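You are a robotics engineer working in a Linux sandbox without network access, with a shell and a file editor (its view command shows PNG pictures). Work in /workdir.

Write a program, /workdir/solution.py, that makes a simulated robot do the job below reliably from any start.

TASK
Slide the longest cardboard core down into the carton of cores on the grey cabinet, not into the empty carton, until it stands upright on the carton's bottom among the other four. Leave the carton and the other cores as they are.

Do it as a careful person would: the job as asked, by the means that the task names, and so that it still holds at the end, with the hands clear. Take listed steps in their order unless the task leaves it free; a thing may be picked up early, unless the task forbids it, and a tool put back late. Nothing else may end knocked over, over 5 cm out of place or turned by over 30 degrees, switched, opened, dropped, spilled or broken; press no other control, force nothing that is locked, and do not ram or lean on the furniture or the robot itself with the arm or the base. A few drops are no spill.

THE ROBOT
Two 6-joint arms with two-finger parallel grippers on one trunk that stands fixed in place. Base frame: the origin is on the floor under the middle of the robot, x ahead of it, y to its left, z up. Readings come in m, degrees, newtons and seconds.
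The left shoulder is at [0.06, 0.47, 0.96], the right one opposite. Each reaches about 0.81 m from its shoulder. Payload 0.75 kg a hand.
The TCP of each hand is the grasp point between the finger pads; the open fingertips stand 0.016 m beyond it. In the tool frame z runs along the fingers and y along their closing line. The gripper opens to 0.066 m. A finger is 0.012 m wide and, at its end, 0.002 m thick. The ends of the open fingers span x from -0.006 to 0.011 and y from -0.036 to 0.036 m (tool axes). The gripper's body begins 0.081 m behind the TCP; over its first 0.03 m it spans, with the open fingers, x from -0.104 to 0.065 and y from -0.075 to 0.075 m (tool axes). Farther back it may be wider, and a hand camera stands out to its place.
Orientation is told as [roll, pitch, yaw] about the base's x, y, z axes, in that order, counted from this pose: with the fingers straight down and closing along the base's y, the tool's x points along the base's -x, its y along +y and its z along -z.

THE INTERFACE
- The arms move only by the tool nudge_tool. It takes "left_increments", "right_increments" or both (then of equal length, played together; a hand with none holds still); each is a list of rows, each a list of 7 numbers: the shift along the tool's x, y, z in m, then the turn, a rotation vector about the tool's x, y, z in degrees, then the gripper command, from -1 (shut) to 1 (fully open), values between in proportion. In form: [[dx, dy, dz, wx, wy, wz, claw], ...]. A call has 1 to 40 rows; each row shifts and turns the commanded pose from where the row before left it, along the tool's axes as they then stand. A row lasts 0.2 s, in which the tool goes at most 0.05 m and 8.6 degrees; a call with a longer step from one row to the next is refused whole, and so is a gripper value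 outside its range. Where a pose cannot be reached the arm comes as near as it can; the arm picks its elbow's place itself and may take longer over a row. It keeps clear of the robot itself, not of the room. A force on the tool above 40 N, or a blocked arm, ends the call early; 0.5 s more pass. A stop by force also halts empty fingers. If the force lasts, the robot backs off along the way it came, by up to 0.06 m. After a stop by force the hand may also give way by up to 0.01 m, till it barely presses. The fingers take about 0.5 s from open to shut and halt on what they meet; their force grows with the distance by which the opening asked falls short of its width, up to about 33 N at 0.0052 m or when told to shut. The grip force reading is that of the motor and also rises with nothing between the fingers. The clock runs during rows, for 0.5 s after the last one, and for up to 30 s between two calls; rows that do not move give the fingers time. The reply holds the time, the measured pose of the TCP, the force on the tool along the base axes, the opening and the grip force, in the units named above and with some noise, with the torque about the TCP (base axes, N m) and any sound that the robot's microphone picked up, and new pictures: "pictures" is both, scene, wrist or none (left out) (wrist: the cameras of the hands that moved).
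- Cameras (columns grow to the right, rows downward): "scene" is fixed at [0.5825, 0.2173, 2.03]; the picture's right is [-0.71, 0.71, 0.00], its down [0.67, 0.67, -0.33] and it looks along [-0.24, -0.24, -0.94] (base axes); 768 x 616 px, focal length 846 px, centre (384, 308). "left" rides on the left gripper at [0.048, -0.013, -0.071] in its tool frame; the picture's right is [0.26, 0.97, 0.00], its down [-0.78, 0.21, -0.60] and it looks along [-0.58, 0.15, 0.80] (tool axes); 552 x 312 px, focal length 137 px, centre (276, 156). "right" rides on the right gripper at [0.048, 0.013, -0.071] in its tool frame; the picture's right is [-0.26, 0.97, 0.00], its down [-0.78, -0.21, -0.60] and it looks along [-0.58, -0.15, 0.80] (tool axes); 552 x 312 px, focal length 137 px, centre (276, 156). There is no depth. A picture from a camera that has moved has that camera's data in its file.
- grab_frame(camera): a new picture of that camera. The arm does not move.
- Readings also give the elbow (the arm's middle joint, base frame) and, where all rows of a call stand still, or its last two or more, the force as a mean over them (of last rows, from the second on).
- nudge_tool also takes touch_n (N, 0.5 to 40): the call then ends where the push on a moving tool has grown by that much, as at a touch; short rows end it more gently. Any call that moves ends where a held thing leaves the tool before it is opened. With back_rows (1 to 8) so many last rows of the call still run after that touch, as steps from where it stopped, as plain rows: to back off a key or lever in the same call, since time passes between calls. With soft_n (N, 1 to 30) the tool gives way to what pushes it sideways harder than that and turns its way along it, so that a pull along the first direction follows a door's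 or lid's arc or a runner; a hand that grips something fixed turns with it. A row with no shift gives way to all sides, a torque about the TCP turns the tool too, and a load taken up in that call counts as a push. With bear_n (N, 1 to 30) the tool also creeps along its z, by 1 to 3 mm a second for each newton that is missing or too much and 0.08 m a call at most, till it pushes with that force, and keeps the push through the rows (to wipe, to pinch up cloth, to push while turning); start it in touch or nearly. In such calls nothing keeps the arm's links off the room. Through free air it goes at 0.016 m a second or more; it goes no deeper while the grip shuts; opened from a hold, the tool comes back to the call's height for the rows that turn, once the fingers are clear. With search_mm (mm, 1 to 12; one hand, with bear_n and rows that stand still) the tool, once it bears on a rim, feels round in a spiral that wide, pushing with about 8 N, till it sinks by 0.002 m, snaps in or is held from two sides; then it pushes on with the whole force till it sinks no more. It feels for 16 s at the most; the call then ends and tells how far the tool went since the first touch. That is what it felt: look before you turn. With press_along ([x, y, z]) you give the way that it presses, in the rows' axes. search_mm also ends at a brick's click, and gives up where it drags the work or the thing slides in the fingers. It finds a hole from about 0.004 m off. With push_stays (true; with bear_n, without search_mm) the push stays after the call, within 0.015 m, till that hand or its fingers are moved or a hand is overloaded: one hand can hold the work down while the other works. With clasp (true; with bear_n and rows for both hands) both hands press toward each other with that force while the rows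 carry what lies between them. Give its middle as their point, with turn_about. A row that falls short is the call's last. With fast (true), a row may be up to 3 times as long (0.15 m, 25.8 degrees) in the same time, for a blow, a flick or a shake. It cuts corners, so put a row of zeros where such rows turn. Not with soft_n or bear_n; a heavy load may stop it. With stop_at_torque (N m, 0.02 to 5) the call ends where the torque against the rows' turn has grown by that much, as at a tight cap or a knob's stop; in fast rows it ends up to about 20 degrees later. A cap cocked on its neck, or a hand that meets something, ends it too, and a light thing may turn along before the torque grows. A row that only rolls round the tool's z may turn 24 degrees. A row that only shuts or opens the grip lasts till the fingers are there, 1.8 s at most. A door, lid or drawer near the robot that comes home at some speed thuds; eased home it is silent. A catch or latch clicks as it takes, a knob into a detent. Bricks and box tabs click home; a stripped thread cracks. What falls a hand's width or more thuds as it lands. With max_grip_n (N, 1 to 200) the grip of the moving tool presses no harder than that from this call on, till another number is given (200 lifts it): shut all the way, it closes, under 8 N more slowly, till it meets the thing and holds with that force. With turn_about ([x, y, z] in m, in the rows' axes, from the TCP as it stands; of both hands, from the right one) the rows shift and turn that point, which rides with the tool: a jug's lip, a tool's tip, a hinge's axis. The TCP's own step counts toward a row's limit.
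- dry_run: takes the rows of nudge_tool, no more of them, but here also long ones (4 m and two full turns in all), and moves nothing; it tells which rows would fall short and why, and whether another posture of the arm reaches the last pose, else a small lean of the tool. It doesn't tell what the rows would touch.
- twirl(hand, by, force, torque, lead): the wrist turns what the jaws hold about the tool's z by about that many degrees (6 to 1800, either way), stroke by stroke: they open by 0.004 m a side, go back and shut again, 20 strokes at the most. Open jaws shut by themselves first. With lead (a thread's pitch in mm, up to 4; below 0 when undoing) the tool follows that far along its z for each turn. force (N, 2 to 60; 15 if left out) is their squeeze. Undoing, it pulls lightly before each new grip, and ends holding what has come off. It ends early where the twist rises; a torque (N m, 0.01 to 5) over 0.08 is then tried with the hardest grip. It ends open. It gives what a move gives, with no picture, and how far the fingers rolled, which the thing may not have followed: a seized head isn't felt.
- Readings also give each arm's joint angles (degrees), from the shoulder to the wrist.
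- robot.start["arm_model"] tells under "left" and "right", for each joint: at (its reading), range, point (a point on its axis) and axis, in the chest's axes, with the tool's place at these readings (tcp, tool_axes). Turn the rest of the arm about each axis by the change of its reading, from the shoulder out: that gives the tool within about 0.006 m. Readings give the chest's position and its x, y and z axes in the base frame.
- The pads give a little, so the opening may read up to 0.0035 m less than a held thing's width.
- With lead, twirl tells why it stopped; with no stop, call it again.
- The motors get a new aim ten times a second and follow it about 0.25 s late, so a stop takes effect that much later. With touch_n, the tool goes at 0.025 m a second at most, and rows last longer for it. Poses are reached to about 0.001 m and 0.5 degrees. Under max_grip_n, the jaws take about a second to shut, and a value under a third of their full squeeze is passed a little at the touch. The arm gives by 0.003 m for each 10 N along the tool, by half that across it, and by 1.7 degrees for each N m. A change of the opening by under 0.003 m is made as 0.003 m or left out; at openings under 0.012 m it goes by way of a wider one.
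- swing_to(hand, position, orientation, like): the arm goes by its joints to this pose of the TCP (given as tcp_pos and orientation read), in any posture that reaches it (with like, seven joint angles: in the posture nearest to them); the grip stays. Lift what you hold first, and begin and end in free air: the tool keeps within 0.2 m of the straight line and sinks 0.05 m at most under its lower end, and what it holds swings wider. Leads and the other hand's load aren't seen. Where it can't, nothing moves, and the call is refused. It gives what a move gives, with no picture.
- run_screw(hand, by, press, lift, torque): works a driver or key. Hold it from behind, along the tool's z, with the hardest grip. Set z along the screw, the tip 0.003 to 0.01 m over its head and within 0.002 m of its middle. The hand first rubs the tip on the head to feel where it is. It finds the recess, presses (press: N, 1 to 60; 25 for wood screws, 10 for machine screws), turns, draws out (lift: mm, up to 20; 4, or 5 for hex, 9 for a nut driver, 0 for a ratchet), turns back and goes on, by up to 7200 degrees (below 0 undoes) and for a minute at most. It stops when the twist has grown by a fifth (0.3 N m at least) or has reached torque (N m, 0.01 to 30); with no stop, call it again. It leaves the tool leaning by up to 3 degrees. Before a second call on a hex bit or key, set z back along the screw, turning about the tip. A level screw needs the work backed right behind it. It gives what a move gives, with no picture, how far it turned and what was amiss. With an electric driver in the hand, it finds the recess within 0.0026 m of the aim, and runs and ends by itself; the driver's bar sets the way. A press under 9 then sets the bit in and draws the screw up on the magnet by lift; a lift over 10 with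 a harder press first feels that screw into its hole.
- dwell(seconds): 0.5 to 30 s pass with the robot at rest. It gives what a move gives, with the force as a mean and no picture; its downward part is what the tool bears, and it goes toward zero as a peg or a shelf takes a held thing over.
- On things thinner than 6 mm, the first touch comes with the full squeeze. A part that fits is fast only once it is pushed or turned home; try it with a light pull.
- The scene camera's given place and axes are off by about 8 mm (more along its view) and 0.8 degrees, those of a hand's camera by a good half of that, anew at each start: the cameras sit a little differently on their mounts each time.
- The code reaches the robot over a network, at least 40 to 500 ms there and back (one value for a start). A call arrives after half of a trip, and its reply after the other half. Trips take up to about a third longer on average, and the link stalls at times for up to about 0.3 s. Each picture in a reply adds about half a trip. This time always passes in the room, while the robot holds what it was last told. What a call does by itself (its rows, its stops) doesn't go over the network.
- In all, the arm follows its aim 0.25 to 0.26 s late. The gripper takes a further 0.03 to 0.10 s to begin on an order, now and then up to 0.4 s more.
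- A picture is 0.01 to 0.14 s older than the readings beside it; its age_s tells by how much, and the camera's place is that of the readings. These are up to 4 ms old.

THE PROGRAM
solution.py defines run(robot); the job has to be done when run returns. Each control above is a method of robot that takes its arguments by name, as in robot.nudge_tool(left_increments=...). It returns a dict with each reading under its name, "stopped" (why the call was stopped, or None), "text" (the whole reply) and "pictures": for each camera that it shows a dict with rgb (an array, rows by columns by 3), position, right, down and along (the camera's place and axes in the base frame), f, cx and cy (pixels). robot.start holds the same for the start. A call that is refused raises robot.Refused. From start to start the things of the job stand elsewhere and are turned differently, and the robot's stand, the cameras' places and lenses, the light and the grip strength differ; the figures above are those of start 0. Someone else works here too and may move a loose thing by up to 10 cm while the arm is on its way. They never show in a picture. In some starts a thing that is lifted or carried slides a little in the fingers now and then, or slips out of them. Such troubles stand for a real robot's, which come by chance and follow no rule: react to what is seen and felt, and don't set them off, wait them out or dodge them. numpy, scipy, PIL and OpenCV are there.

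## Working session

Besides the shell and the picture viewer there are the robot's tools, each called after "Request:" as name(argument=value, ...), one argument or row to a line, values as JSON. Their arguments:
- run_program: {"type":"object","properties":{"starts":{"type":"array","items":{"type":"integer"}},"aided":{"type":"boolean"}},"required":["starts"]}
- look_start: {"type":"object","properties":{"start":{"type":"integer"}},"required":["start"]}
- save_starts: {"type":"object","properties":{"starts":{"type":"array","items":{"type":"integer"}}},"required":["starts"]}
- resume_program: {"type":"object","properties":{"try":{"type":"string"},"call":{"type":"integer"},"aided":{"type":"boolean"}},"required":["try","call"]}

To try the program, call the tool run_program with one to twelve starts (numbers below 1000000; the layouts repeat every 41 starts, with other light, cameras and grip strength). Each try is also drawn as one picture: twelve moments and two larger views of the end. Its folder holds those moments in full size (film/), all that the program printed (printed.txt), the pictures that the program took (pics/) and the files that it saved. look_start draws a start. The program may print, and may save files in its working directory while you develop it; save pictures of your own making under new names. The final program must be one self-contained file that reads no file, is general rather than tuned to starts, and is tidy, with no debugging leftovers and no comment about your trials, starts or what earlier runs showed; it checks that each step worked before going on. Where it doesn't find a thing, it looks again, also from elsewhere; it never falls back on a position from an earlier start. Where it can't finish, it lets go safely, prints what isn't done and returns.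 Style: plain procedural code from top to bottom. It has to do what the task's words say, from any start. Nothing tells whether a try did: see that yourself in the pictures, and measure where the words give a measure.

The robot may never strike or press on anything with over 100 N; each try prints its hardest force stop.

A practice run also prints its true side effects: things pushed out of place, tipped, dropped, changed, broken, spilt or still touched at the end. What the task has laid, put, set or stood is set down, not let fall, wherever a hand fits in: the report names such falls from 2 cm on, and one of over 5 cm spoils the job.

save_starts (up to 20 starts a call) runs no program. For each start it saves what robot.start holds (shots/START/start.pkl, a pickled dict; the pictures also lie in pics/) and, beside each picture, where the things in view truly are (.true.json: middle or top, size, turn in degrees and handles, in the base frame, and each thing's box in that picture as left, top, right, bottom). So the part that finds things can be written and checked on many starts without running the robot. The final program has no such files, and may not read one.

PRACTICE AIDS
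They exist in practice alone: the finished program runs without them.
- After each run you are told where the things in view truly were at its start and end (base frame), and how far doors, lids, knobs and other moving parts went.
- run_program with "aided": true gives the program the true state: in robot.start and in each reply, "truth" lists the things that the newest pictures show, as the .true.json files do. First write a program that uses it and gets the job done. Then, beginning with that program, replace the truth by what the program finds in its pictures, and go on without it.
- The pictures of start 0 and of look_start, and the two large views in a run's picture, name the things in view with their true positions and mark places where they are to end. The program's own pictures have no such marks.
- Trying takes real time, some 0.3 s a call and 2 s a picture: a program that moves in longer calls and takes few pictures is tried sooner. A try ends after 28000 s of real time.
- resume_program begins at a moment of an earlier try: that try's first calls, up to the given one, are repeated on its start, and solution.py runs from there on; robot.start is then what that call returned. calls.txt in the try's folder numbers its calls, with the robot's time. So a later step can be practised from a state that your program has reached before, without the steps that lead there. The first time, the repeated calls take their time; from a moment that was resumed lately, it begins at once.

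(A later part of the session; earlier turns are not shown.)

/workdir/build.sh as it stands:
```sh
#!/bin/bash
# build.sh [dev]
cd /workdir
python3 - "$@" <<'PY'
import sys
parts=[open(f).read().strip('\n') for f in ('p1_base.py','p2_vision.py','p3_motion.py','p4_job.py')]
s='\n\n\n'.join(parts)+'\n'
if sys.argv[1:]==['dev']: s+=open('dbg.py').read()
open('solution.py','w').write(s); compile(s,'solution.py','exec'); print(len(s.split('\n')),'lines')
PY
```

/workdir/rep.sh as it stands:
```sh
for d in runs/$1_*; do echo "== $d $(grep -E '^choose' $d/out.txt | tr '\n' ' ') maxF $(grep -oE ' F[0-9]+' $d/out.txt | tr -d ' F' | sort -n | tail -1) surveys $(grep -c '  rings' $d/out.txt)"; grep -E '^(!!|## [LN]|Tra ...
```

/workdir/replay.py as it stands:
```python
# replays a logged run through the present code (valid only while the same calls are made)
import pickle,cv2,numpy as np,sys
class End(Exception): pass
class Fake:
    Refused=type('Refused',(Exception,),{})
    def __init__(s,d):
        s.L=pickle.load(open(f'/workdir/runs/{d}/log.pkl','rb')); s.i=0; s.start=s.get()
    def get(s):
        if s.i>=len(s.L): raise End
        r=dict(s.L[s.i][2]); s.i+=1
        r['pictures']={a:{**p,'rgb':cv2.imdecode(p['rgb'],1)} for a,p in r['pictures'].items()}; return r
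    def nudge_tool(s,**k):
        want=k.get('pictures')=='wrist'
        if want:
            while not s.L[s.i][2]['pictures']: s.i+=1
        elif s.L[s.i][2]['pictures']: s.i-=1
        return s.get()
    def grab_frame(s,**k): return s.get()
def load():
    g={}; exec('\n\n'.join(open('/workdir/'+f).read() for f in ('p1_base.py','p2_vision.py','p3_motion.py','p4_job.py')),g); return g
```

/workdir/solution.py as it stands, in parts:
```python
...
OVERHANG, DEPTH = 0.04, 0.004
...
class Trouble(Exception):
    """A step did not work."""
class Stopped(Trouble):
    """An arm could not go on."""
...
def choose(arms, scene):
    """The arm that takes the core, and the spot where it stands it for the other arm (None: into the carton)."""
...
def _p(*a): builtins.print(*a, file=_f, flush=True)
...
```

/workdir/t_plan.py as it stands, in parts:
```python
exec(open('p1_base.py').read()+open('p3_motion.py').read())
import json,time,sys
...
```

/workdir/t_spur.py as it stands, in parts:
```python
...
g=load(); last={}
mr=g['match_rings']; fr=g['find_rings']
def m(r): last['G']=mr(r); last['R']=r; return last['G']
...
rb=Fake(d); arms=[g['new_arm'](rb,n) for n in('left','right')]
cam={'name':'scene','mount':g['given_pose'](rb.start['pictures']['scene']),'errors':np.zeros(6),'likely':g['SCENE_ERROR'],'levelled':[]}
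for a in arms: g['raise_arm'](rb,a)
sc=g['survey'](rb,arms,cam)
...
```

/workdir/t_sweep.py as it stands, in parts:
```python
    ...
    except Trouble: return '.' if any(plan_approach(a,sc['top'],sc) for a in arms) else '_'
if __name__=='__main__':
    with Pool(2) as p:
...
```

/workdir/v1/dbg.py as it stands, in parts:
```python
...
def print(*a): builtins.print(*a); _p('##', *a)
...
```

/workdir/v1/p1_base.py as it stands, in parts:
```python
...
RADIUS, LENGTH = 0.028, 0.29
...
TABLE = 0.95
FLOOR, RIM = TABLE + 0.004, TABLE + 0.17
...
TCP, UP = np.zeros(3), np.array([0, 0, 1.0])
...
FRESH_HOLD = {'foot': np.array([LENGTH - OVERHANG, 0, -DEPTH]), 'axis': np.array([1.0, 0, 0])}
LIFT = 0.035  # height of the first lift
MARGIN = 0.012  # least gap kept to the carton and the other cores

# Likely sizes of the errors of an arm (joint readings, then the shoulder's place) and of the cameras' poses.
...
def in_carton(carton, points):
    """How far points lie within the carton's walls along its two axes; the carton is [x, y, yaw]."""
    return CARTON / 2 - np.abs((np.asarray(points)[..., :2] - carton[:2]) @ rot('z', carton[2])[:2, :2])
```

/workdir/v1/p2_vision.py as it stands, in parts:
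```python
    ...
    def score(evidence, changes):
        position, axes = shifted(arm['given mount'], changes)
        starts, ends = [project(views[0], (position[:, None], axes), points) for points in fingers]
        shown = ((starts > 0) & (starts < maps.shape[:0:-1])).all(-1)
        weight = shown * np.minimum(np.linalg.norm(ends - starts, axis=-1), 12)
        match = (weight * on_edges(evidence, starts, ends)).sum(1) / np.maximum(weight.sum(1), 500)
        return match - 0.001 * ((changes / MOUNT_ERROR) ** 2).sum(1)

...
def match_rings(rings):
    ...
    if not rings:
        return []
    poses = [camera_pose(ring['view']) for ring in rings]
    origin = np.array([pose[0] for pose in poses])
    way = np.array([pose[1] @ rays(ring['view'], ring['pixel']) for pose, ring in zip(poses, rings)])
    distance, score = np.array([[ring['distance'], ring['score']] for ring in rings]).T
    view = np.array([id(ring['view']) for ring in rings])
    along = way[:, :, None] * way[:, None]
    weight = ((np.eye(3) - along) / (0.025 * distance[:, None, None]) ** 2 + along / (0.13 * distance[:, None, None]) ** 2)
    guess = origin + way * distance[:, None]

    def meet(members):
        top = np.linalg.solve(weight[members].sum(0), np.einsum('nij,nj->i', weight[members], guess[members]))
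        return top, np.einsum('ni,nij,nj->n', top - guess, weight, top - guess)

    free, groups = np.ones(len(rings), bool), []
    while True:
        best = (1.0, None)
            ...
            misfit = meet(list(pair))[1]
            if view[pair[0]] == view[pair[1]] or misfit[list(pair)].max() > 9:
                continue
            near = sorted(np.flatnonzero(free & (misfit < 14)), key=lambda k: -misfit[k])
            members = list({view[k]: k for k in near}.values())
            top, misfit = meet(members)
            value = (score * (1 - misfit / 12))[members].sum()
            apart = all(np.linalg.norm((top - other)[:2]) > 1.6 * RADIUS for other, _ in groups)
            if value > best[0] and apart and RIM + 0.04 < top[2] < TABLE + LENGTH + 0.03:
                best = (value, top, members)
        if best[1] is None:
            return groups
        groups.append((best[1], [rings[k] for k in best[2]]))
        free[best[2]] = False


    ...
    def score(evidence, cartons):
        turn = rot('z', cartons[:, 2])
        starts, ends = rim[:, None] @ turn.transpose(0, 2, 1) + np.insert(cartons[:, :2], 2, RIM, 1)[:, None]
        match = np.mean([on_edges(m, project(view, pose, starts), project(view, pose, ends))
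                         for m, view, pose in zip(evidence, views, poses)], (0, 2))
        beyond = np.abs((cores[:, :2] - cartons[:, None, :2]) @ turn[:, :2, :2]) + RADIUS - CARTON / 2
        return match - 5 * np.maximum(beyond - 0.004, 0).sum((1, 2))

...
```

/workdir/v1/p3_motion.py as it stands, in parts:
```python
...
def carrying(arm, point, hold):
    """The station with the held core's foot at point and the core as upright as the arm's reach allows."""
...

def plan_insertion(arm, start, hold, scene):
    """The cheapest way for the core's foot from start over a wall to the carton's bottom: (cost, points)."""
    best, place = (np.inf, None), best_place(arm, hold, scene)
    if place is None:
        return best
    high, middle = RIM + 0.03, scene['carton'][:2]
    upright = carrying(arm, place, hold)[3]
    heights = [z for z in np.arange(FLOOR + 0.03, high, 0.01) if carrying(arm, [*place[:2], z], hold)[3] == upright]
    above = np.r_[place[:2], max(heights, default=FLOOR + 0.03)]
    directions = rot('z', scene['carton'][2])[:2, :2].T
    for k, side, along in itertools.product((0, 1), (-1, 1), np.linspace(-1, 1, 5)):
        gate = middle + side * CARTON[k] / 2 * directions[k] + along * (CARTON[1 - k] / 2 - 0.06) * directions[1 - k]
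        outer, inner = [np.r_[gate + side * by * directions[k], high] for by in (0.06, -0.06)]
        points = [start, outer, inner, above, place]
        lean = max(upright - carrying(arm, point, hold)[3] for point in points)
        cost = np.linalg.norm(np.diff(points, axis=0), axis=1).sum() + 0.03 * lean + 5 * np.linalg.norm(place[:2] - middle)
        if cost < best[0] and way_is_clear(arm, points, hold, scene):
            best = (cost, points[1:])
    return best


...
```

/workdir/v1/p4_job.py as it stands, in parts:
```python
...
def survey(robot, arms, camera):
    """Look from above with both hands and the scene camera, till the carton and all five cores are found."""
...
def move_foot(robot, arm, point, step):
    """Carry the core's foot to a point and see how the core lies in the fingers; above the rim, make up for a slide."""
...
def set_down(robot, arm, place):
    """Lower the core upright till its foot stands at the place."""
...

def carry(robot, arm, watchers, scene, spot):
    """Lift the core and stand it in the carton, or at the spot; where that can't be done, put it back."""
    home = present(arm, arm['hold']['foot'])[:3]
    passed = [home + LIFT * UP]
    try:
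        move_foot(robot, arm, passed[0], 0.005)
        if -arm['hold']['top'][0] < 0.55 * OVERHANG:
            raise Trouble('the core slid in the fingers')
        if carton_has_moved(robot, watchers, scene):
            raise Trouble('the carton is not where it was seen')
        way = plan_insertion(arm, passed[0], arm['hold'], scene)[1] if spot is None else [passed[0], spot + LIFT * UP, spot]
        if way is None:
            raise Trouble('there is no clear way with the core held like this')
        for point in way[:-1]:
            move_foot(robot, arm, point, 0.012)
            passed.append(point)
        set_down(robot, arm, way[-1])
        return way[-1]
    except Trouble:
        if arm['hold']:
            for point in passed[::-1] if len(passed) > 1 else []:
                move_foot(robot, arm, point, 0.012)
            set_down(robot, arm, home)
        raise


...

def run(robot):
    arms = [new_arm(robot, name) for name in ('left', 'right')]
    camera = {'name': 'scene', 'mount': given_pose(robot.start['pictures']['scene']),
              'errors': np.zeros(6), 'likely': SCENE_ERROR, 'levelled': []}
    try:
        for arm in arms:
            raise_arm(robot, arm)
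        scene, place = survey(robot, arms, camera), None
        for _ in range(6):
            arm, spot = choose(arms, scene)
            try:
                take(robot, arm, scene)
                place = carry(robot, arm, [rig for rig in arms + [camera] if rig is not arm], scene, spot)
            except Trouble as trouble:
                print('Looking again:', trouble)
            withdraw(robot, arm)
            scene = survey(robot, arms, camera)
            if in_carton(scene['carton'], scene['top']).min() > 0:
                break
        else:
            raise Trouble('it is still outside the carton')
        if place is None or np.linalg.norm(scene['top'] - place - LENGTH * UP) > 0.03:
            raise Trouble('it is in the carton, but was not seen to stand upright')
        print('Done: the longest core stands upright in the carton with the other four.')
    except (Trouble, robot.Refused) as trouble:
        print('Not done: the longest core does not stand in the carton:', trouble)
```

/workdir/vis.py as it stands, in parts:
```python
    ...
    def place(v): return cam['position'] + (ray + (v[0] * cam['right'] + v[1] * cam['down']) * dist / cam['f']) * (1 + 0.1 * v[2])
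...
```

View /workdir/viz/spur.png

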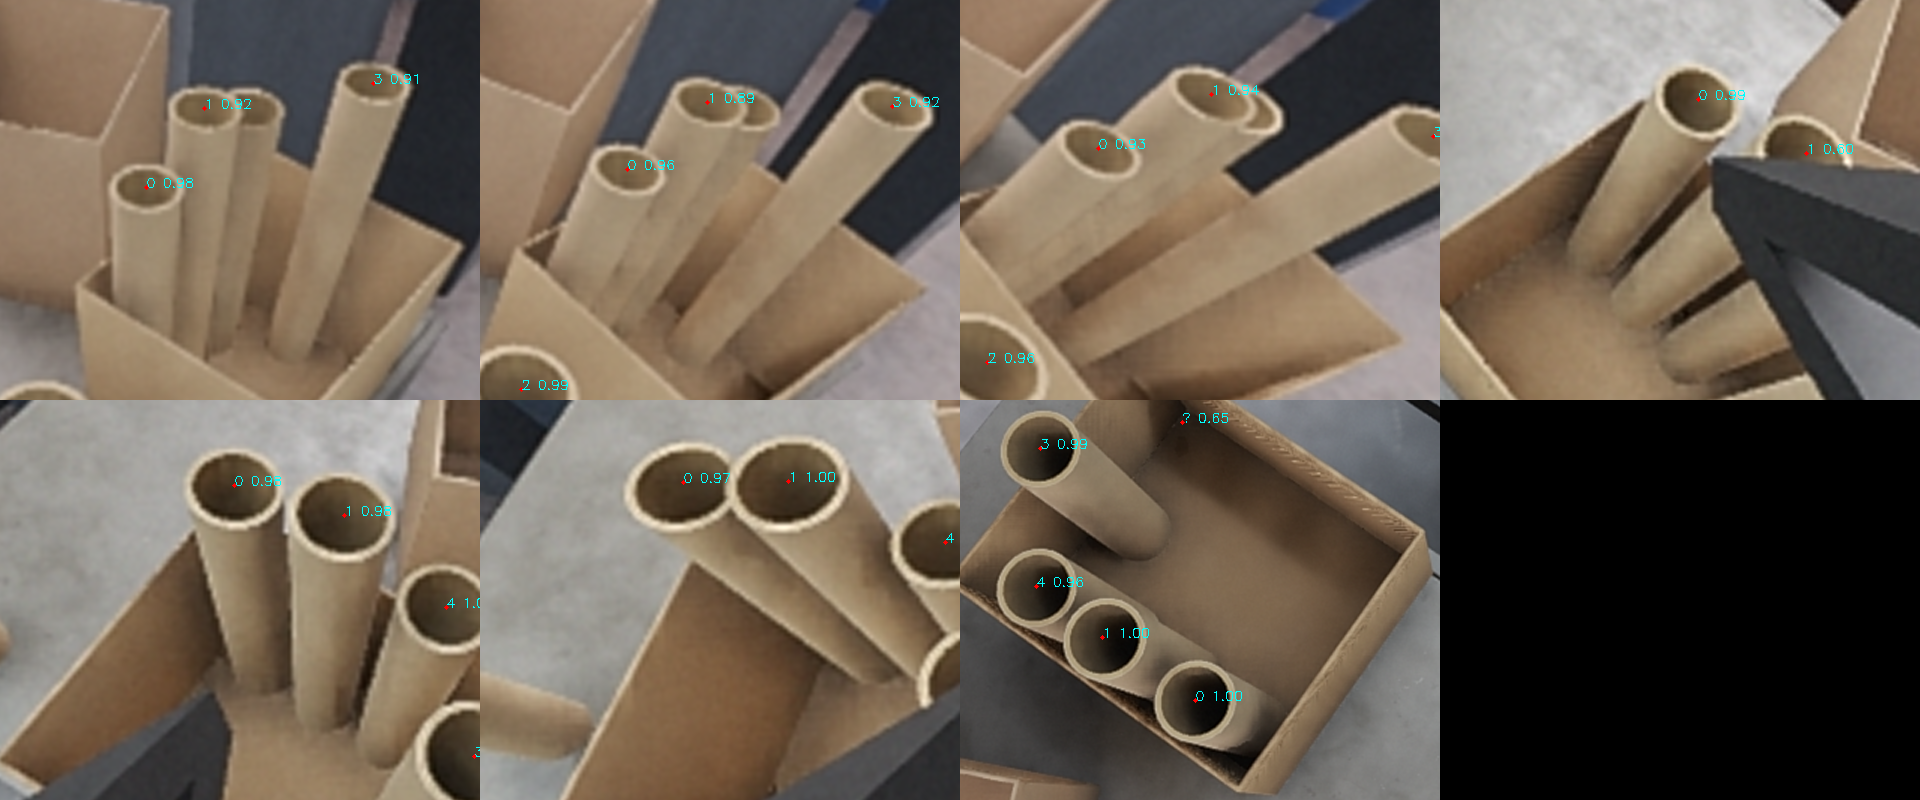

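```bash
cd /workdir && cat > t_spur2.py <<'E'
from replay import *
import glob,os
from multiprocessing import Pool
def one(d):
    g=load(); last={}
    mr=g['match_rings']
    def m(r): last['G']=mr(r); last['R']=r; return last['G']
    g['match_rings']=m
    try:
        rb=Fake(d); arms=[g['new_arm'](rb,n) for n in('left','right')]
        cam={'name':'scene','mount':g['given_pose'](rb.start['pictures']['scene']),'errors':np.zeros(6),'likely':g['SCENE_ERROR'],'levelled':[]}
        for a in arms: g['raise_arm'](rb,a)
        sc=g['survey'](rb,arms,cam)
    except Exception as e: return d+' '+repr(e)
    G=last['G']; used={id(r) for t,rs in G[:5] for r in rs}
    return '%s weakest best %.2f second %.2f n %d | spurious %s groups %s'%(d,min(max(r['score'] for r in rs) for t,rs in G[:5]),min(sorted(r['score'] for r in rs)[-2] for t,rs in G[:5]),min(len(rs) for t,rs in G[:5]),[round(float(r['score']),2) for r in sorted(last['R'],key=lambda r:-r['score']) if id(r) not in used][:3],[(t.round(2).tolist(),[round(float(r['score']),2) for r in rs]) for t,rs in G[5:]])
if __name__=='__main__':
    with Pool(2) as p:
        for s in p.imap(one,sorted(os.path.basename(d) for d in glob.glob('runs/01[0-3]_*'))): print(s,flush=True)
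E
OMP_NUM_THREADS=1 timeout 570 python3 t_spur2.py
```

```text
010_start12 weakest best 0.98 second 0.98 n 2 | spurious [0.68, 0.67] groups []
010_start2 weakest best 1.00 second 0.98 n 5 | spurious [0.98, 0.63] groups []
011_start10 weakest best 0.99 second 0.94 n 4 | spurious [0.67, 0.67, 0.66] groups []
011_start11 weakest best 0.96 second 0.95 n 4 | spurious [0.64, 0.61] groups []
011_start13 weakest best 0.99 second 0.98 n 4 | spurious [] groups []
011_start14 weakest best 1.00 second 0.98 n 4 | spurious [] groups []
011_start15 weakest best 0.99 second 0.98 n 5 | spurious [0.6] groups []
011_start16 weakest best 0.98 second 0.97 n 6 | spurious [0.65] groups []
011_start17 weakest best 1.00 second 0.99 n 4 | spurious [] groups []
011_start18 weakest best 0.99 second 0.98 n 5 | spurious [0.62, 0.61] groups []
011_start19 weakest best 1.00 second 0.99 n 6 | spurious [0.62, 0.61] groups []
011_start20 weakest best 0.99 second 0.97 n 4 | spurious [0.6] groups []
011_start24 weakest best 1.00 second 0.99 n 4 | spurious [1.0, 0.64, 0.61] groups []
011_start9 weakest best 0.98 second 0.95 n 5 | spurious [0.61] groups []
012_start21 weakest best 1.00 second 0.98 n 5 | spurious [0.61] groups []
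012_start22 weakest best 0.96 second 0.96 n 6 | spurious [0.65, 0.65, 0.62] groups []
012_start23 weakest best 0.98 second 0.98 n 6 | spurious [0.73, 0.66, 0.61] groups []
012_start25 weakest best 1.00 second 0.93 n 3 | spurious [0.71, 0.65, 0.64] groups []
012_start26 weakest best 0.98 second 0.96 n 4 | spurious [0.61] groups []
012_start27 weakest best 0.98 second 0.98 n 4 | spurious [] groups []
012_start41 weakest best 0.99 second 0.98 n 3 | spurious [0.64, 0.63, 0.62] groups []
012_start42 weakest best 0.99 second 0.98 n 3 | spurious [0.68, 0.64] groups [([0.91, 0.11, 1.18], [0.68, 0.64])]
012_start44 weakest best 0.99 second 0.99 n 6 | spurious [] groups []
012_start45 weakest best 1.00 second 0.99 n 5 | spurious [0.71, 0.63, 0.62] groups []
012_start46 weakest best 0.99 second 0.98 n 6 | spurious [] groups []
012_start47 weakest best 1.00 second 0.99 n 6 | spurious [] groups []
013_start48 weakest best 0.98 second 0.89 n 5 | spurious [0.66, 0.61] groups []
013_start49 weakest best 0.95 second 0.93 n 4 | spurious [0.67, 0.61] groups []
013_start50 weakest best 0.99 second 0.98 n 5 | spurious [0.64, 0.62] groups []
013_start51 weakest best 0.98 second 0.96 n 3 | spurious [0.63, 0.6] groups []
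013_start52 weakest best 0.99 second 0.99 n 5 | spurious [0.6] groups []
013_start53 weakest best 1.00 second 0.99 n 3 | spurious [0.73, 0.65, 0.65] groups [([0.82, -0.29, 1.22], [0.61, 0.73])]
013_start54 weakest best 0.98 second 0.97 n 4 | spurious [] groups []
013_start55 weakest best 0.97 second 0.94 n 4 | spurious [0.66, 0.62] groups []
013_start56 weakest best 1.00 second 0.99 n 5 | spurious [0.68, 0.68, 0.62] groups []
013_start57 weakest best 0.97 second 0.96 n 5 | spurious [0.61] groups []
013_start58 weakest best 0.97 second 0.80 n 3 | spurious [0.62, 0.61] groups []
013_start59 weakest best 0.98 second 0.96 n 5 | spurious [0.66, 0.64, 0.64] groups []
```

```bash
cd /workdir && python3 - <<'E'
import re
def sub(f,a,b):
    s=open(f).read(); assert s.count(a)==1,(f,a,s.count(a)); open(f,'w').write(s.replace(a,b))
sub('p2_vision.py',"""            if value > best[0] and apart and RIM + 0.04 < top[2] < TABLE + LENGTH + 0.03:
""","""            clear = score[members].max() > 0.82
            if value > best[0] and apart and clear and RIM + 0.04 < top[2] < TABLE + LENGTH + 0.03:
""")
sub('p2_vision.py',"""    weight = ((np.eye(3) - along) / (0.025 * distance[:, None, None]) ** 2 + along / (0.13 * distance[:, None, None]) ** 2)
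""","""    weight = ((np.eye(3) - along) / 0.025 ** 2 + along / 0.13 ** 2) / distance[:, None, None] ** 2
""")
sub('p1_base.py',"""LIFT = 0.035  # height of the first lift
""","""LIFT = 0.035  # height of the first lift
CROSSING = RIM + 0.03  # height at which the core's foot passes over the carton's wall
""")
sub('p3_motion.py',"""def plan_insertion(arm, start, hold, scene):
""","""def straight_above(arm, point, hold):
    \"\"\"The highest point over this one to which the core's foot can rise without the core having to lean more.\"\"\"
    line = np.linspace(point, [*point[:2], CROSSING], 20)
    dips = np.array([carrying(arm, p, hold)[3] for p in line])
    return line[dips >= dips[0]][-1]


def plan_insertion(arm, start, hold, scene):
""")
sub('p3_motion.py',"""    high, middle = RIM + 0.03, scene['carton'][:2]
    upright = carrying(arm, place, hold)[3]
    heights = [z for z in np.arange(FLOOR + 0.03, high, 0.01) if carrying(arm, [*place[:2], z], hold)[3] == upright]
    above = np.r_[place[:2], max(heights, default=FLOOR + 0.03)]
""","""    middle, upright = scene['carton'][:2], carrying(arm, place, hold)[3]
    lifted, above = straight_above(arm, start, hold), straight_above(arm, place + 0.03 * UP, hold)
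""")
sub('p3_motion.py',"""directions[k], high] for by in (0.06, -0.06)]
        points = [start, outer, inner, above, place]""","""directions[k], CROSSING] for by in (0.06, -0.06)]
        points = [start, lifted, outer, inner, above, place]""")
sub('p4_job.py',"""        set_down(robot, arm, way[-1])
        return way[-1]
""","""        set_down(robot, arm, way[-1])
""")
sub('p4_job.py',"""def run(robot):
""","""def stands_free(scene):
    \"\"\"Whether the core's top is at full height in the carton, with nothing near enough to prop it up.\"\"\"
    top = scene['top']
    return (abs(top[2] - FLOOR - LENGTH) < 0.015 and in_carton(scene['carton'], top).min() > 0.7 * RADIUS
            and np.linalg.norm((scene['cores'] - top)[:, :2], axis=1).min() > 2.1 * RADIUS)


def run(robot):
""")
sub('p4_job.py',"scene, place = survey(robot, arms, camera), None","scene = survey(robot, arms, camera)")
sub('p4_job.py',"place = carry(robot,","carry(robot,")
sub('p4_job.py',"""        if place is None or np.linalg.norm(scene['top'] - place - LENGTH * UP) > 0.03:
""","""        if not stands_free(scene):
""")
E
timeout 500 python3 t_plan.py | sed 's/so 0.13 //g' | cut -c1-200 | awk 'NR%3==1'
```

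```text
0 [ 0.44 -0.18] [0.06 0.3 ] left cost 1.16 tilt [0, 0, 11, 3, 0] off [-3.  2.] right cost 1.00 tilt [5, 4, 0, 0, 0] off [-4.  4.] => right None 1.6s
3 [ 0.56 -0.22] [-0.15  0.29] left none right cost 0.82 tilt [0, 0, 0, 0, 0] off [-2.  1.] => right None 2.7s
6 [ 0.56 -0.1 ] [-0.11  0.2 ] left cost 1.18 tilt [0, 1, 11, 1, 0] off [-1.  6.] right cost 1.32 tilt [0, 19, 7, 0, 0] off [-4.  1.] => left None 0.5s
9 [ 0.49 -0.13] [-0.05  0.37] left cost 1.05 tilt [0, 0, 9, 3, 0] off [-2.  1.] right no pick => left None 1.3s
12 [ 0.46 -0.23] [-0.04  0.33] left cost 1.55 tilt [0, 4, 17, 2, 0] off [-5.  7.] right cost 0.77 tilt [0, 0, 0, 0, 0] off [-3.  1.] => right None 2.6s
15 [ 0.51 -0.19] [0.04 0.23] left cost 1.40 tilt [0, 4, 16, 3, 0] off [-5.  6.] right cost 0.92 tilt [0, 6, 0, 0, 0] off [-3.  1.] => right None 1.9s
18 [ 0.51 -0.06] [0.01 0.23] left cost 0.75 tilt [0, 0, 3, 0, 0] off [-1. -1.] right no pick => left None 0.3s
21 [ 0.46 -0.18] [-0.1   0.37] left cost 1.28 tilt [0, 0, 12, 2, 0] off [-1.  5.] right cost 0.95 tilt [4, 3, 0, 0, 0] off [-4.  1.] => right None 2.6s
24 [ 0.51 -0.2 ] [-0.02  0.34] left cost 1.60 tilt [0, 5, 18, 3, 0] off [-5.  7.] right no pick => left [-0.05  0.2 ] 1.4s
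27 [ 0.56 -0.29] [-0.07  0.33] left none right cost 0.76 tilt [0, 1, 0, 0, 0] off [-2.  0.] => right None 2.0s
```

```bash
cd /workdir && python3 - <<'E'
def sub(f,a,b):
    s=open(f).read(); assert s.count(a)==1,(f,a,s.count(a)); open(f,'w').write(s.replace(a,b))
sub('p4_job.py',"""        if -arm['hold']['top'][0] < 0.55 * OVERHANG:
            raise Trouble('the core slid in the fingers')
""","")
sub('p4_job.py',"""        for point in way[:-1]:
            move_foot(robot, arm, point, 0.012)
            passed.append(point)
""","""        for point in way[:-1]:
            if -arm['hold']['top'][0] < 0.55 * OVERHANG and in_carton(scene['carton'], passed[-1]).min() < 0:
                raise Trouble('the core slid in the fingers')
            move_foot(robot, arm, point, 0.012)
            passed.append(point)
""")
E
cat > fault.py <<'E'

# ---- fault injection (dev only): wrong belief about the core's place, or a made-up stop
_F = {'n': 0, 'mf': 0}
_survey0, _move_foot0, _set_down0 = survey, move_foot, set_down
def survey(robot, arms, camera):
    sc = _survey0(robot, arms, camera); _F['n'] += 1
    if _F['n'] == 1:
        a = np.random.default_rng(int(abs(camera['mount'][0][0]) * 1e6)).uniform(0, 2 * np.pi)
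        for a in a + np.arange(6):
            t = sc['top'] + 0.07 * np.array([np.cos(a), np.sin(a), 0])
            try:
                if in_carton(sc['carton'], t).min() < -.04: choose(arms, {**sc, 'top': t}); break
            except Trouble: pass
        _p('!! fault: belief off by', (t - sc['top']) * 1000); sc['top'] = t
    return sc
def set_down(robot, arm, place):
    if place[2] == FLOOR and not _F.get('sd'):
        _F['sd'] = 1; _p('!! fault: stop in the carton')
        move_foot(robot, arm, place + 0.04 * UP, 0.006); raise Stopped('made up')
    return _set_down0(robot, arm, place)
E
./build.sh dev && cat fault.py >> solution.py
```

```text
913 lines
```

Request:
run_program(
  starts=[60,61,65,68],
  aided=true,
)

```text
start 60: the program ran to its end; ended at 349 s after 137 calls; force stops 0; side effects: none; picture: runs/014_start60/film.png
truly, at the start (base frame, m): cardboard core middle [0.373, 0.09, 1.095], turned 51.0 degrees; cardboard core middle [0.51, -0.258, 1.086], turned 90.0 degrees; cardboard core middle [0.59, -0.208, 1.074], turned 90.0 degrees; tube carton middle [0.51, -0.158, 1.035], turned 90.0 degrees; cardboard core middle [0.59, -0.138, 1.086], turned 90.0 degrees
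truly, at the end (base frame, m): cardboard core middle [0.474, -0.15, 1.099], turned 23.0 degrees; cardboard core middle [0.51, -0.258, 1.086], turned 90.0 degrees; cardboard core middle [0.59, -0.208, 1.074], turned 90.0 degrees; cardboard core middle [0.59, -0.138, 1.086], turned 90.0 degrees
Looking again: the core is not where it was seen
Looking again: made up
Done: the longest core stands upright in the carton with the other four.

start 61: the program ran to its end; ended at 348 s after 139 calls; force stops 0; side effects: none; picture: runs/014_start61/film.png
truly, at the start (base frame, m): cardboard core middle [0.622, 0.248, 1.095], turned -39.0 degrees; scrap carton top [0.56, -0.058, 0.954], turned 90.0 degrees; cardboard core middle [0.56, -0.158, 1.086], turned 90.0 degrees
truly, at the end (base frame, m): cardboard core middle [0.553, -0.067, 1.099], turned -64.0 degrees; scrap carton top [0.56, -0.058, 0.954], turned 90.0 degrees; cardboard core middle [0.56, -0.158, 1.086], turned 90.0 degrees
Looking again: the core is not where it was seen
Looking again: made up
Done: the longest core stands upright in the carton with the other four.

start 65: the program ran to its end; ended at 454 s after 210 calls; force stops 0; side effects: none; picture: runs/014_start65/film.png
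truly, at the start (base frame, m): cardboard core middle [0.494, 0.145, 1.095], turned -34.0 degrees; scrap carton top [0.51, -0.199, 0.954], turned 90.0 degrees; cardboard core middle [0.51, -0.299, 1.086], turned 90.0 degrees; tube carton middle [0.51, -0.199, 1.035], turned 90.0 degrees; cardboard core middle [0.59, -0.249, 1.074], turned 90.0 degrees; cardboard core middle [0.59, -0.179, 1.086], turned 90.0 degrees
truly, at the end (base frame, m): cardboard core middle [0.486, -0.194, 1.099], turned -73.0 degrees; cardboard core middle [0.51, -0.299, 1.086], turned 90.0 degrees; cardboard core middle [0.59, -0.249, 1.074], turned 90.0 degrees; cardboard core middle [0.59, -0.179, 1.086], turned 90.0 degrees; tube carton middle [0.51, -0.199, 1.035], turned 90.0 degrees
Looking again: the core is not where it was seen
Looking again: the core slid in the fingers
Looking again: made up
Done: the longest core stands upright in the carton with the other four.

start 68: the program ran to its end; ended at 320 s after 137 calls; force stops 0; side effects: none; picture: runs/014_start68/film.png
truly, at the start (base frame, m): cardboard core middle [0.491, 0.038, 1.095], turned -104.0 degrees; tube carton middle [0.56, -0.292, 1.035], turned 90.0 degrees; cardboard core middle [0.56, -0.392, 1.086], turned 90.0 degrees; cardboard core middle [0.64, -0.202, 1.074], turned 90.0 degrees; cardboard core middle [0.64, -0.272, 1.086], turned 90.0 degrees; cardboard core middle [0.64, -0.342, 1.074], turned 90.0 degrees
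truly, at the end (base frame, m): cardboard core middle [0.543, -0.293, 1.099], turned -129.0 degrees; cardboard core middle [0.56, -0.392, 1.086], turned 90.0 degrees; cardboard core middle [0.64, -0.342, 1.074], turned 90.0 degrees; cardboard core middle [0.64, -0.272, 1.086], turned 90.0 degrees; tube carton middle [0.56, -0.292, 1.035], turned 90.0 degrees; cardboard core middle [0.64, -0.202, 1.074], turned 90.0 degrees
Looking again: the core is not where it was seen
Looking again: made up
Done: the longest core stands upright in the carton with the other four.
```

```bash
cd /workdir && bash rep.sh 014; grep -A6 'fault: belief' runs/014_start6{0,1,5,8}/out.txt | grep -E 'see' | cut -c1-170; grep -B6 -A14 '!! slide' runs/014_start65/out.txt | cut -c1-160
```

```text
== runs/014_start60 choose right None choose right None choose right None choose right None  maxF 30 surveys 8
!! fault: belief off by [-66.  -23.4   0. ]
## Looking again: the core is not where it was seen
!! slide 23 z1.229 52
!! fault: stop in the carton
## Looking again: made up
== runs/014_start61 choose left None choose left None choose left None choose left None  maxF 34 surveys 8
!! fault: belief off by [59.1 37.6  0. ]
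## Looking again: the core is not where it was seen
!! STOP 42 None ['left hand out of reach, approached as far as the arm can: ro']
!! fault: stop in the carton
## Looking again: made up
== runs/014_start65 choose left [0.4 0.  0.9] choose left [0.4 0.  0.9] choose left [0.5 0.  0.9] choose left [0.5 0.  0.9] choose right None choose right None  maxF 33 surveys 12
!! fault: belief off by [-43.5  54.8   0. ]
## Looking again: the core is not where it was seen
!! slide 28 z1.228 52
## Looking again: the core slid in the fingers
!! fault: stop in the carton
## Looking again: made up
== runs/014_start68 choose right None choose right None choose right None choose right None  maxF 35 surveys 8
!! fault: belief off by [-6.3 69.7  0. ]
## Looking again: the core is not where it was seen
!! slide 19 z1.226 52
!! fault: stop in the carton
## Looking again: made up
runs/014_start60/out.txt-  see [-34.2 -44.  174.9] [ 0.7 -1.3] m0.65 worldtilt 0.4 true-mid [ 2.1 -0.1 10.1] tilt 0 zfoot 0.950
runs/014_start60/out.txt-## Looking again: the core is not where it was seen
runs/014_start61/out.txt-  see [-10.9 -52.4  79.7] [-0.5 -0.2] m0.44 worldtilt 0.4 true-mid [-32.2  -1.5  11.1] tilt 0 zfoot 0.950
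runs/014_start61/out.txt-## Looking again: the core is not where it was seen
runs/014_start65/out.txt-  see [-38.3 -17.4 191.9] [-0.4  0. ] m0.50 worldtilt 0.4 true-mid [ 0.8 -1.5  2. ] tilt 0 zfoot 0.950
runs/014_start65/out.txt-## Looking again: the core is not where it was seen
runs/014_start68/out.txt-  see [-45.3 -44.9  77.3] [-0.4 -0.8] m0.60 worldtilt 0.9 true-mid [ 3.4 -1.2 -0.1] tilt 0 zfoot 0.950
runs/014_start68/out.txt-## Looking again: the core is not where it was seen
  see [-37.1   0.5 131.4] [ 0.  -0.9] m0.50 worldtilt 0.5 true-mid [ 1.1 -2.7  0.2] tilt 0 zfoot 0.950
  go l #46 t123 z1.200 err [ 0.  1. -1.] F14 w0.0660 s0.382
  see [-42.6  -1.5  47.7] [0.2 0.3] m0.51 worldtilt 0.4 true-mid [ 2.  -1.5 -3.1] tilt 0 zfoot 0.950
  go l #48 t126 z1.199 err [ 2. -1. -3.] F15 w0.0660 s0.425
  see [-44.2   0.7  -3.9] [-0.3  0.6] m0.46 worldtilt 0.3 true-mid [ 3.6  0.1 -5.3] tilt 0 zfoot 0.950
  go l #51 t132 z1.228 err [ 2. -2. -7.] F7 w0.0509 s0.446
!! slide 28 z1.228 52
  see [-16.2   0.5  -4.1] [-0.4  1.6] m0.56 worldtilt 0.2 true-mid [ 4.3  0.8 -5.8] tilt 0 zfoot 0.950
  moved False
  go l #55 t135 z1.232 err [0. 0. 2.] F9 w0.0509 s0.448
  see [-16.2   0.5  -4.2] [-0.3  1.7] m0.57 worldtilt 0.4 true-mid [ 4.3  0.7 -5.7] tilt 0 zfoot 0.954
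  go l #57 t138 z1.228 err [-0.  1.  0.] F8 w0.0509 s0.446
set_down [0.499, 0.141, 0.95] foot err [1.2 2.3 1.1] len 0.294 [0.495, 0.146, 1.096] 0 [0.95, 1.241]
## Looking again: the core slid in the fingers
  go l #60 t146 z1.382 err [-1. -2.  3.] F9 w0.0660 s0.489
  go l #61 t148 z1.467 err [-5.  1.  6.] F19 w0.0660 s0.540
  go l #62 t155 z1.387 err [ 1. -0.  0.] F21 w0.0660 s0.569
  go l #64 t157 z1.381 err [ 4.  1. -6.] F18 w0.0660 s0.566
  go l #66 t160 z1.389 err [-0. -0.  1.] F9 w0.0660 s0.568
  go r #68 t164 z1.381 err [-0.  4.  1.] F6 w0.0660 s0.573
  go r #70 t166 z1.378 err [ 1. -3. -2.] F14 w0.0660 s0.571
```

```bash
cd /workdir && ./build.sh dev
```

```text
913 lines
```

Request:
run_program(
  starts=[60,65,62,63,64,66,67,82,87,88,96,99],
  aided=true,
)

```text
start 60: the program ran to its end; ended at 160 s after 63 calls; force stops 0; side effects: none; picture: runs/015_start60/film.png
truly, at the start (base frame, m): cardboard core middle [0.373, 0.09, 1.095], turned 51.0 degrees; cardboard core middle [0.51, -0.258, 1.086], turned 90.0 degrees; cardboard core middle [0.59, -0.208, 1.074], turned 90.0 degrees; tube carton middle [0.51, -0.158, 1.035], turned 90.0 degrees; cardboard core middle [0.59, -0.138, 1.086], turned 90.0 degrees
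truly, at the end (base frame, m): cardboard core middle [0.474, -0.151, 1.099], turned 25.0 degrees; cardboard core middle [0.51, -0.258, 1.086], turned 90.0 degrees; cardboard core middle [0.59, -0.208, 1.074], turned 90.0 degrees; cardboard core middle [0.59, -0.138, 1.086], turned 90.0 degrees
Done: the longest core stands upright in the carton with the other four.

start 65: the program ran to its end; ended at 221 s after 101 calls; force stops 0; side effects: none; picture: runs/015_start65/film.png
truly, at the start (base frame, m): cardboard core middle [0.494, 0.145, 1.095], turned -34.0 degrees; scrap carton top [0.51, -0.199, 0.954], turned 90.0 degrees; cardboard core middle [0.51, -0.299, 1.086], turned 90.0 degrees; tube carton middle [0.51, -0.199, 1.035], turned 90.0 degrees; cardboard core middle [0.59, -0.249, 1.074], turned 90.0 degrees; cardboard core middle [0.59, -0.179, 1.086], turned 90.0 degrees
truly, at the end (base frame, m): cardboard core middle [0.484, -0.183, 1.099], turned -62.0 degrees; cardboard core middle [0.51, -0.299, 1.086], turned 90.0 degrees; cardboard core middle [0.59, -0.249, 1.074], turned 90.0 degrees; cardboard core middle [0.59, -0.179, 1.086], turned 90.0 degrees; tube carton middle [0.51, -0.199, 1.035], turned 90.0 degrees
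Done: the longest core stands upright in the carton with the other four.

start 62: the program ran to its end; ended at 163 s after 65 calls; force stops 0; side effects: none; picture: runs/015_start62/film.png
truly, at the start (base frame, m): cardboard core middle [0.368, 0.189, 1.095], turned 52.0 degrees; scrap carton top [0.463, -0.18, 0.954], turned 90.0 degrees; cardboard core middle [0.463, -0.28, 1.086], turned 90.0 degrees; cardboard core middle [0.543, -0.23, 1.074], turned 90.0 degrees; tube carton middle [0.463, -0.18, 1.035], turned 90.0 degrees; cardboard core middle [0.543, -0.16, 1.086], turned 90.0 degrees
truly, at the end (base frame, m): cardboard core middle [0.428, -0.171, 1.099], turned 26.0 degrees; scrap carton top [0.463, -0.18, 0.954], turned 90.0 degrees; cardboard core middle [0.463, -0.28, 1.086], turned 90.0 degrees; cardboard core middle [0.543, -0.23, 1.074], turned 90.0 degrees; cardboard core middle [0.543, -0.16, 1.086], turned 90.0 degrees; tube carton middle [0.463, -0.18, 1.035], turned 90.0 degrees
Done: the longest core stands upright in the carton with the other four.

start 63: the program ran to its end; ended at 148 s after 68 calls; force stops 0; side effects: none; picture: runs/015_start63/film.png
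truly, at the start (base frame, m): cardboard core middle [0.469, 0.105, 1.095], turned 54.0 degrees; scrap carton top [0.51, -0.11, 0.954], turned 90.0 degrees; cardboard core middle [0.51, -0.21, 1.086], turned 90.0 degrees; cardboard core middle [0.59, -0.16, 1.074], turned 90.0 degrees; tube carton middle [0.51, -0.11, 1.035], turned 90.0 degrees
truly, at the end (base frame, m): cardboard core middle [0.486, -0.104, 1.099], turned 42.0 degrees; cardboard core middle [0.51, -0.21, 1.086], turned 90.0 degrees; cardboard core middle [0.59, -0.16, 1.074], turned 90.0 degrees
Done: the longest core stands upright in the carton with the other four.

start 64: the program ran to its end; ended at 151 s after 64 calls; force stops 0; side effects: none; picture: runs/015_start64/film.png
truly, at the start (base frame, m): cardboard core middle [0.519, 0.242, 1.095], turned 140.0 degrees; scrap carton top [0.56, -0.05, 0.954], turned 90.0 degrees; cardboard core middle [0.56, -0.15, 1.086], turned 90.0 degrees
truly, at the end (base frame, m): cardboard core middle [0.547, -0.045, 1.099], turned 123.0 degrees; scrap carton top [0.56, -0.05, 0.954], turned 90.0 degrees; cardboard core middle [0.56, -0.15, 1.086], turned 90.0 degrees
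Done: the longest core stands upright in the carton with the other four.

start 66: the program ran to its end; ended at 141 s after 64 calls; force stops 0; side effects: none; picture: runs/015_start66/film.png
truly, at the start (base frame, m): cardboard core middle [0.461, 0.051, 1.095], turned -77.0 degrees; scrap carton top [0.437, -0.18, 0.954], turned 90.0 degrees; cardboard core middle [0.437, -0.28, 1.086], turned 90.0 degrees; tube carton middle [0.437, -0.18, 1.035], turned 90.0 degrees; cardboard core middle [0.517, -0.16, 1.086], turned 90.0 degrees; cardboard core middle [0.517, -0.23, 1.074], turned 90.0 degrees; cardboard core middle [0.517, -0.09, 1.074], turned 90.0 degrees
truly, at the end (base frame, m): cardboard core middle [0.401, -0.172, 1.099], turned -88.0 degrees; scrap carton top [0.437, -0.18, 0.954], turned 90.0 degrees; cardboard core middle [0.437, -0.28, 1.086], turned 90.0 degrees; cardboard core middle [0.517, -0.23, 1.074], turned 90.0 degrees; cardboard core middle [0.517, -0.16, 1.086], turned 90.0 degrees; tube carton middle [0.437, -0.18, 1.035], turned 90.0 degrees
Done: the longest core stands upright in the carton with the other four.

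start 67: the program ran to its end; ended at 153 s after 63 calls; force stops 0; side effects: none; picture: runs/015_start67/film.png
truly, at the start (base frame, m): cardboard core middle [0.371, 0.012, 1.095], turned -113.0 degrees; scrap carton top [0.51, -0.223, 0.954], turned 90.0 degrees; cardboard core middle [0.51, -0.323, 1.086], turned 90.0 degrees; tube carton middle [0.51, -0.223, 1.035], turned 90.0 degrees; cardboard core middle [0.59, -0.203, 1.086], turned 90.0 degrees; cardboard core middle [0.59, -0.273, 1.074], turned 90.0 degrees; cardboard core middle [0.59, -0.133, 1.074], turned 90.0 degrees
truly, at the end (base frame, m): cardboard core middle [0.484, -0.205, 1.099], turned -134.0 degrees; scrap carton top [0.51, -0.223, 0.954], turned 90.0 degrees; cardboard core middle [0.51, -0.323, 1.086], turned 90.0 degrees; cardboard core middle [0.59, -0.273, 1.074], turned 90.0 degrees; cardboard core middle [0.59, -0.203, 1.086], turned 90.0 degrees; tube carton middle [0.51, -0.223, 1.035], turned 90.0 degrees; cardboard core middle [0.59, -0.133, 1.074], turned 90.0 degrees
Done: the longest core stands upright in the carton with the other four.

start 82: the program ran to its end; ended at 159 s after 63 calls; force stops 0; side effects: none; picture: runs/015_start82/film.png
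truly, at the start (base frame, m): cardboard core middle [0.5, 0.115, 1.095], turned 157.0 degrees; scrap carton top [0.442, -0.18, 0.954], turned 90.0 degrees; cardboard core middle [0.442, -0.28, 1.086], turned 90.0 degrees; cardboard core middle [0.522, -0.23, 1.074], turned 90.0 degrees; tube carton middle [0.442, -0.18, 1.035], turned 90.0 degrees; cardboard core middle [0.522, -0.16, 1.086], turned 90.0 degrees; cardboard core middle [0.522, -0.09, 1.074], turned 90.0 degrees
truly, at the end (base frame, m): cardboard core middle [0.411, -0.167, 1.099], turned 144.0 degrees; scrap carton top [0.442, -0.18, 0.954], turned 90.0 degrees; cardboard core middle [0.442, -0.28, 1.086], turned 90.0 degrees; cardboard core middle [0.522, -0.23, 1.074], turned 90.0 degrees; cardboard core middle [0.522, -0.16, 1.086], turned 90.0 degrees; tube carton middle [0.442, -0.18, 1.035], turned 90.0 degrees
Done: the longest core stands upright in the carton with the other four.

start 87: the program ran to its end; ended at 140 s after 67 calls; force stops 0; side effects: none; picture: runs/015_start87/film.png
truly, at the start (base frame, m): cardboard core middle [0.634, 0.05, 1.095], turned -86.0 degrees; scrap carton top [0.56, -0.149, 0.954], turned 90.0 degrees; cardboard core middle [0.56, -0.249, 1.086], turned 90.0 degrees; tube carton middle [0.56, -0.149, 1.035], turned 90.0 degrees; cardboard core middle [0.64, -0.199, 1.074], turned 90.0 degrees
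truly, at the end (base frame, m): cardboard core middle [0.519, -0.096, 1.099], turned -99.0 degrees; scrap carton top [0.56, -0.149, 0.954], turned 90.0 degrees; cardboard core middle [0.56, -0.249, 1.086], turned 90.0 degrees; cardboard core middle [0.64, -0.199, 1.074], turned 90.0 degrees
Done: the longest core stands upright in the carton with the other four.

start 88: the program ran to its end; ended at 146 s after 65 calls; force stops 0; side effects: none; picture: runs/015_start88/film.png
truly, at the start (base frame, m): cardboard core middle [0.446, 0.101, 1.095], turned -57.0 degrees; scrap carton top [0.56, -0.102, 0.954], turned 90.0 degrees; cardboard core middle [0.56, -0.202, 1.086], turned 90.0 degrees
truly, at the end (base frame, m): cardboard core middle [0.523, -0.081, 1.099], turned -64.0 degrees; scrap carton top [0.56, -0.102, 0.954], turned 90.0 degrees; cardboard core middle [0.56, -0.202, 1.086], turned 90.0 degrees
Done: the longest core stands upright in the carton with the other four.

start 96: the program ran to its end; ended at 151 s after 66 calls; force stops 0; side effects: none; picture: runs/015_start96/film.png
truly, at the start (base frame, m): cardboard core middle [0.458, 0.128, 1.095], turned -166.0 degrees; scrap carton top [0.56, -0.196, 0.954], turned 90.0 degrees; cardboard core middle [0.56, -0.296, 1.086], turned 90.0 degrees; tube carton middle [0.56, -0.196, 1.035], turned 90.0 degrees; cardboard core middle [0.64, -0.176, 1.086], turned 90.0 degrees; cardboard core middle [0.64, -0.106, 1.074], turned 90.0 degrees; cardboard core middle [0.64, -0.246, 1.074], turned 90.0 degrees
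truly, at the end (base frame, m): cardboard core middle [0.531, -0.179, 1.099], turned 169.0 degrees; cardboard core middle [0.56, -0.296, 1.086], turned 90.0 degrees; cardboard core middle [0.64, -0.246, 1.074], turned 90.0 degrees; cardboard core middle [0.64, -0.176, 1.086], turned 90.0 degrees; tube carton middle [0.56, -0.196, 1.035], turned 90.0 degrees
Done: the longest core stands upright in the carton with the other four.

start 99: the program ran to its end; ended at 146 s after 65 calls; force stops 0; side effects: none; picture: runs/015_start99/film.png
truly, at the start (base frame, m): cardboard core middle [0.477, 0.151, 1.095], turned -172.0 degrees; scrap carton top [0.46, -0.19, 0.954], turned 90.0 degrees; cardboard core middle [0.46, -0.29, 1.086], turned 90.0 degrees; tube carton middle [0.46, -0.19, 1.035], turned 90.0 degrees; cardboard core middle [0.54, -0.17, 1.086], turned 90.0 degrees; cardboard core middle [0.54, -0.1, 1.074], turned 90.0 degrees; cardboard core middle [0.54, -0.24, 1.074], turned 90.0 degrees
truly, at the end (base frame, m): cardboard core middle [0.445, -0.146, 1.099], turned 167.0 degrees; cardboard core middle [0.46, -0.29, 1.086], turned 90.0 degrees; cardboard core middle [0.54, -0.24, 1.074], turned 90.0 degrees; cardboard core middle [0.54, -0.17, 1.086], turned 90.0 degrees; tube carton middle [0.46, -0.19, 1.035], turned 90.0 degrees
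Done: the longest core stands upright in the carton with the other four.
```

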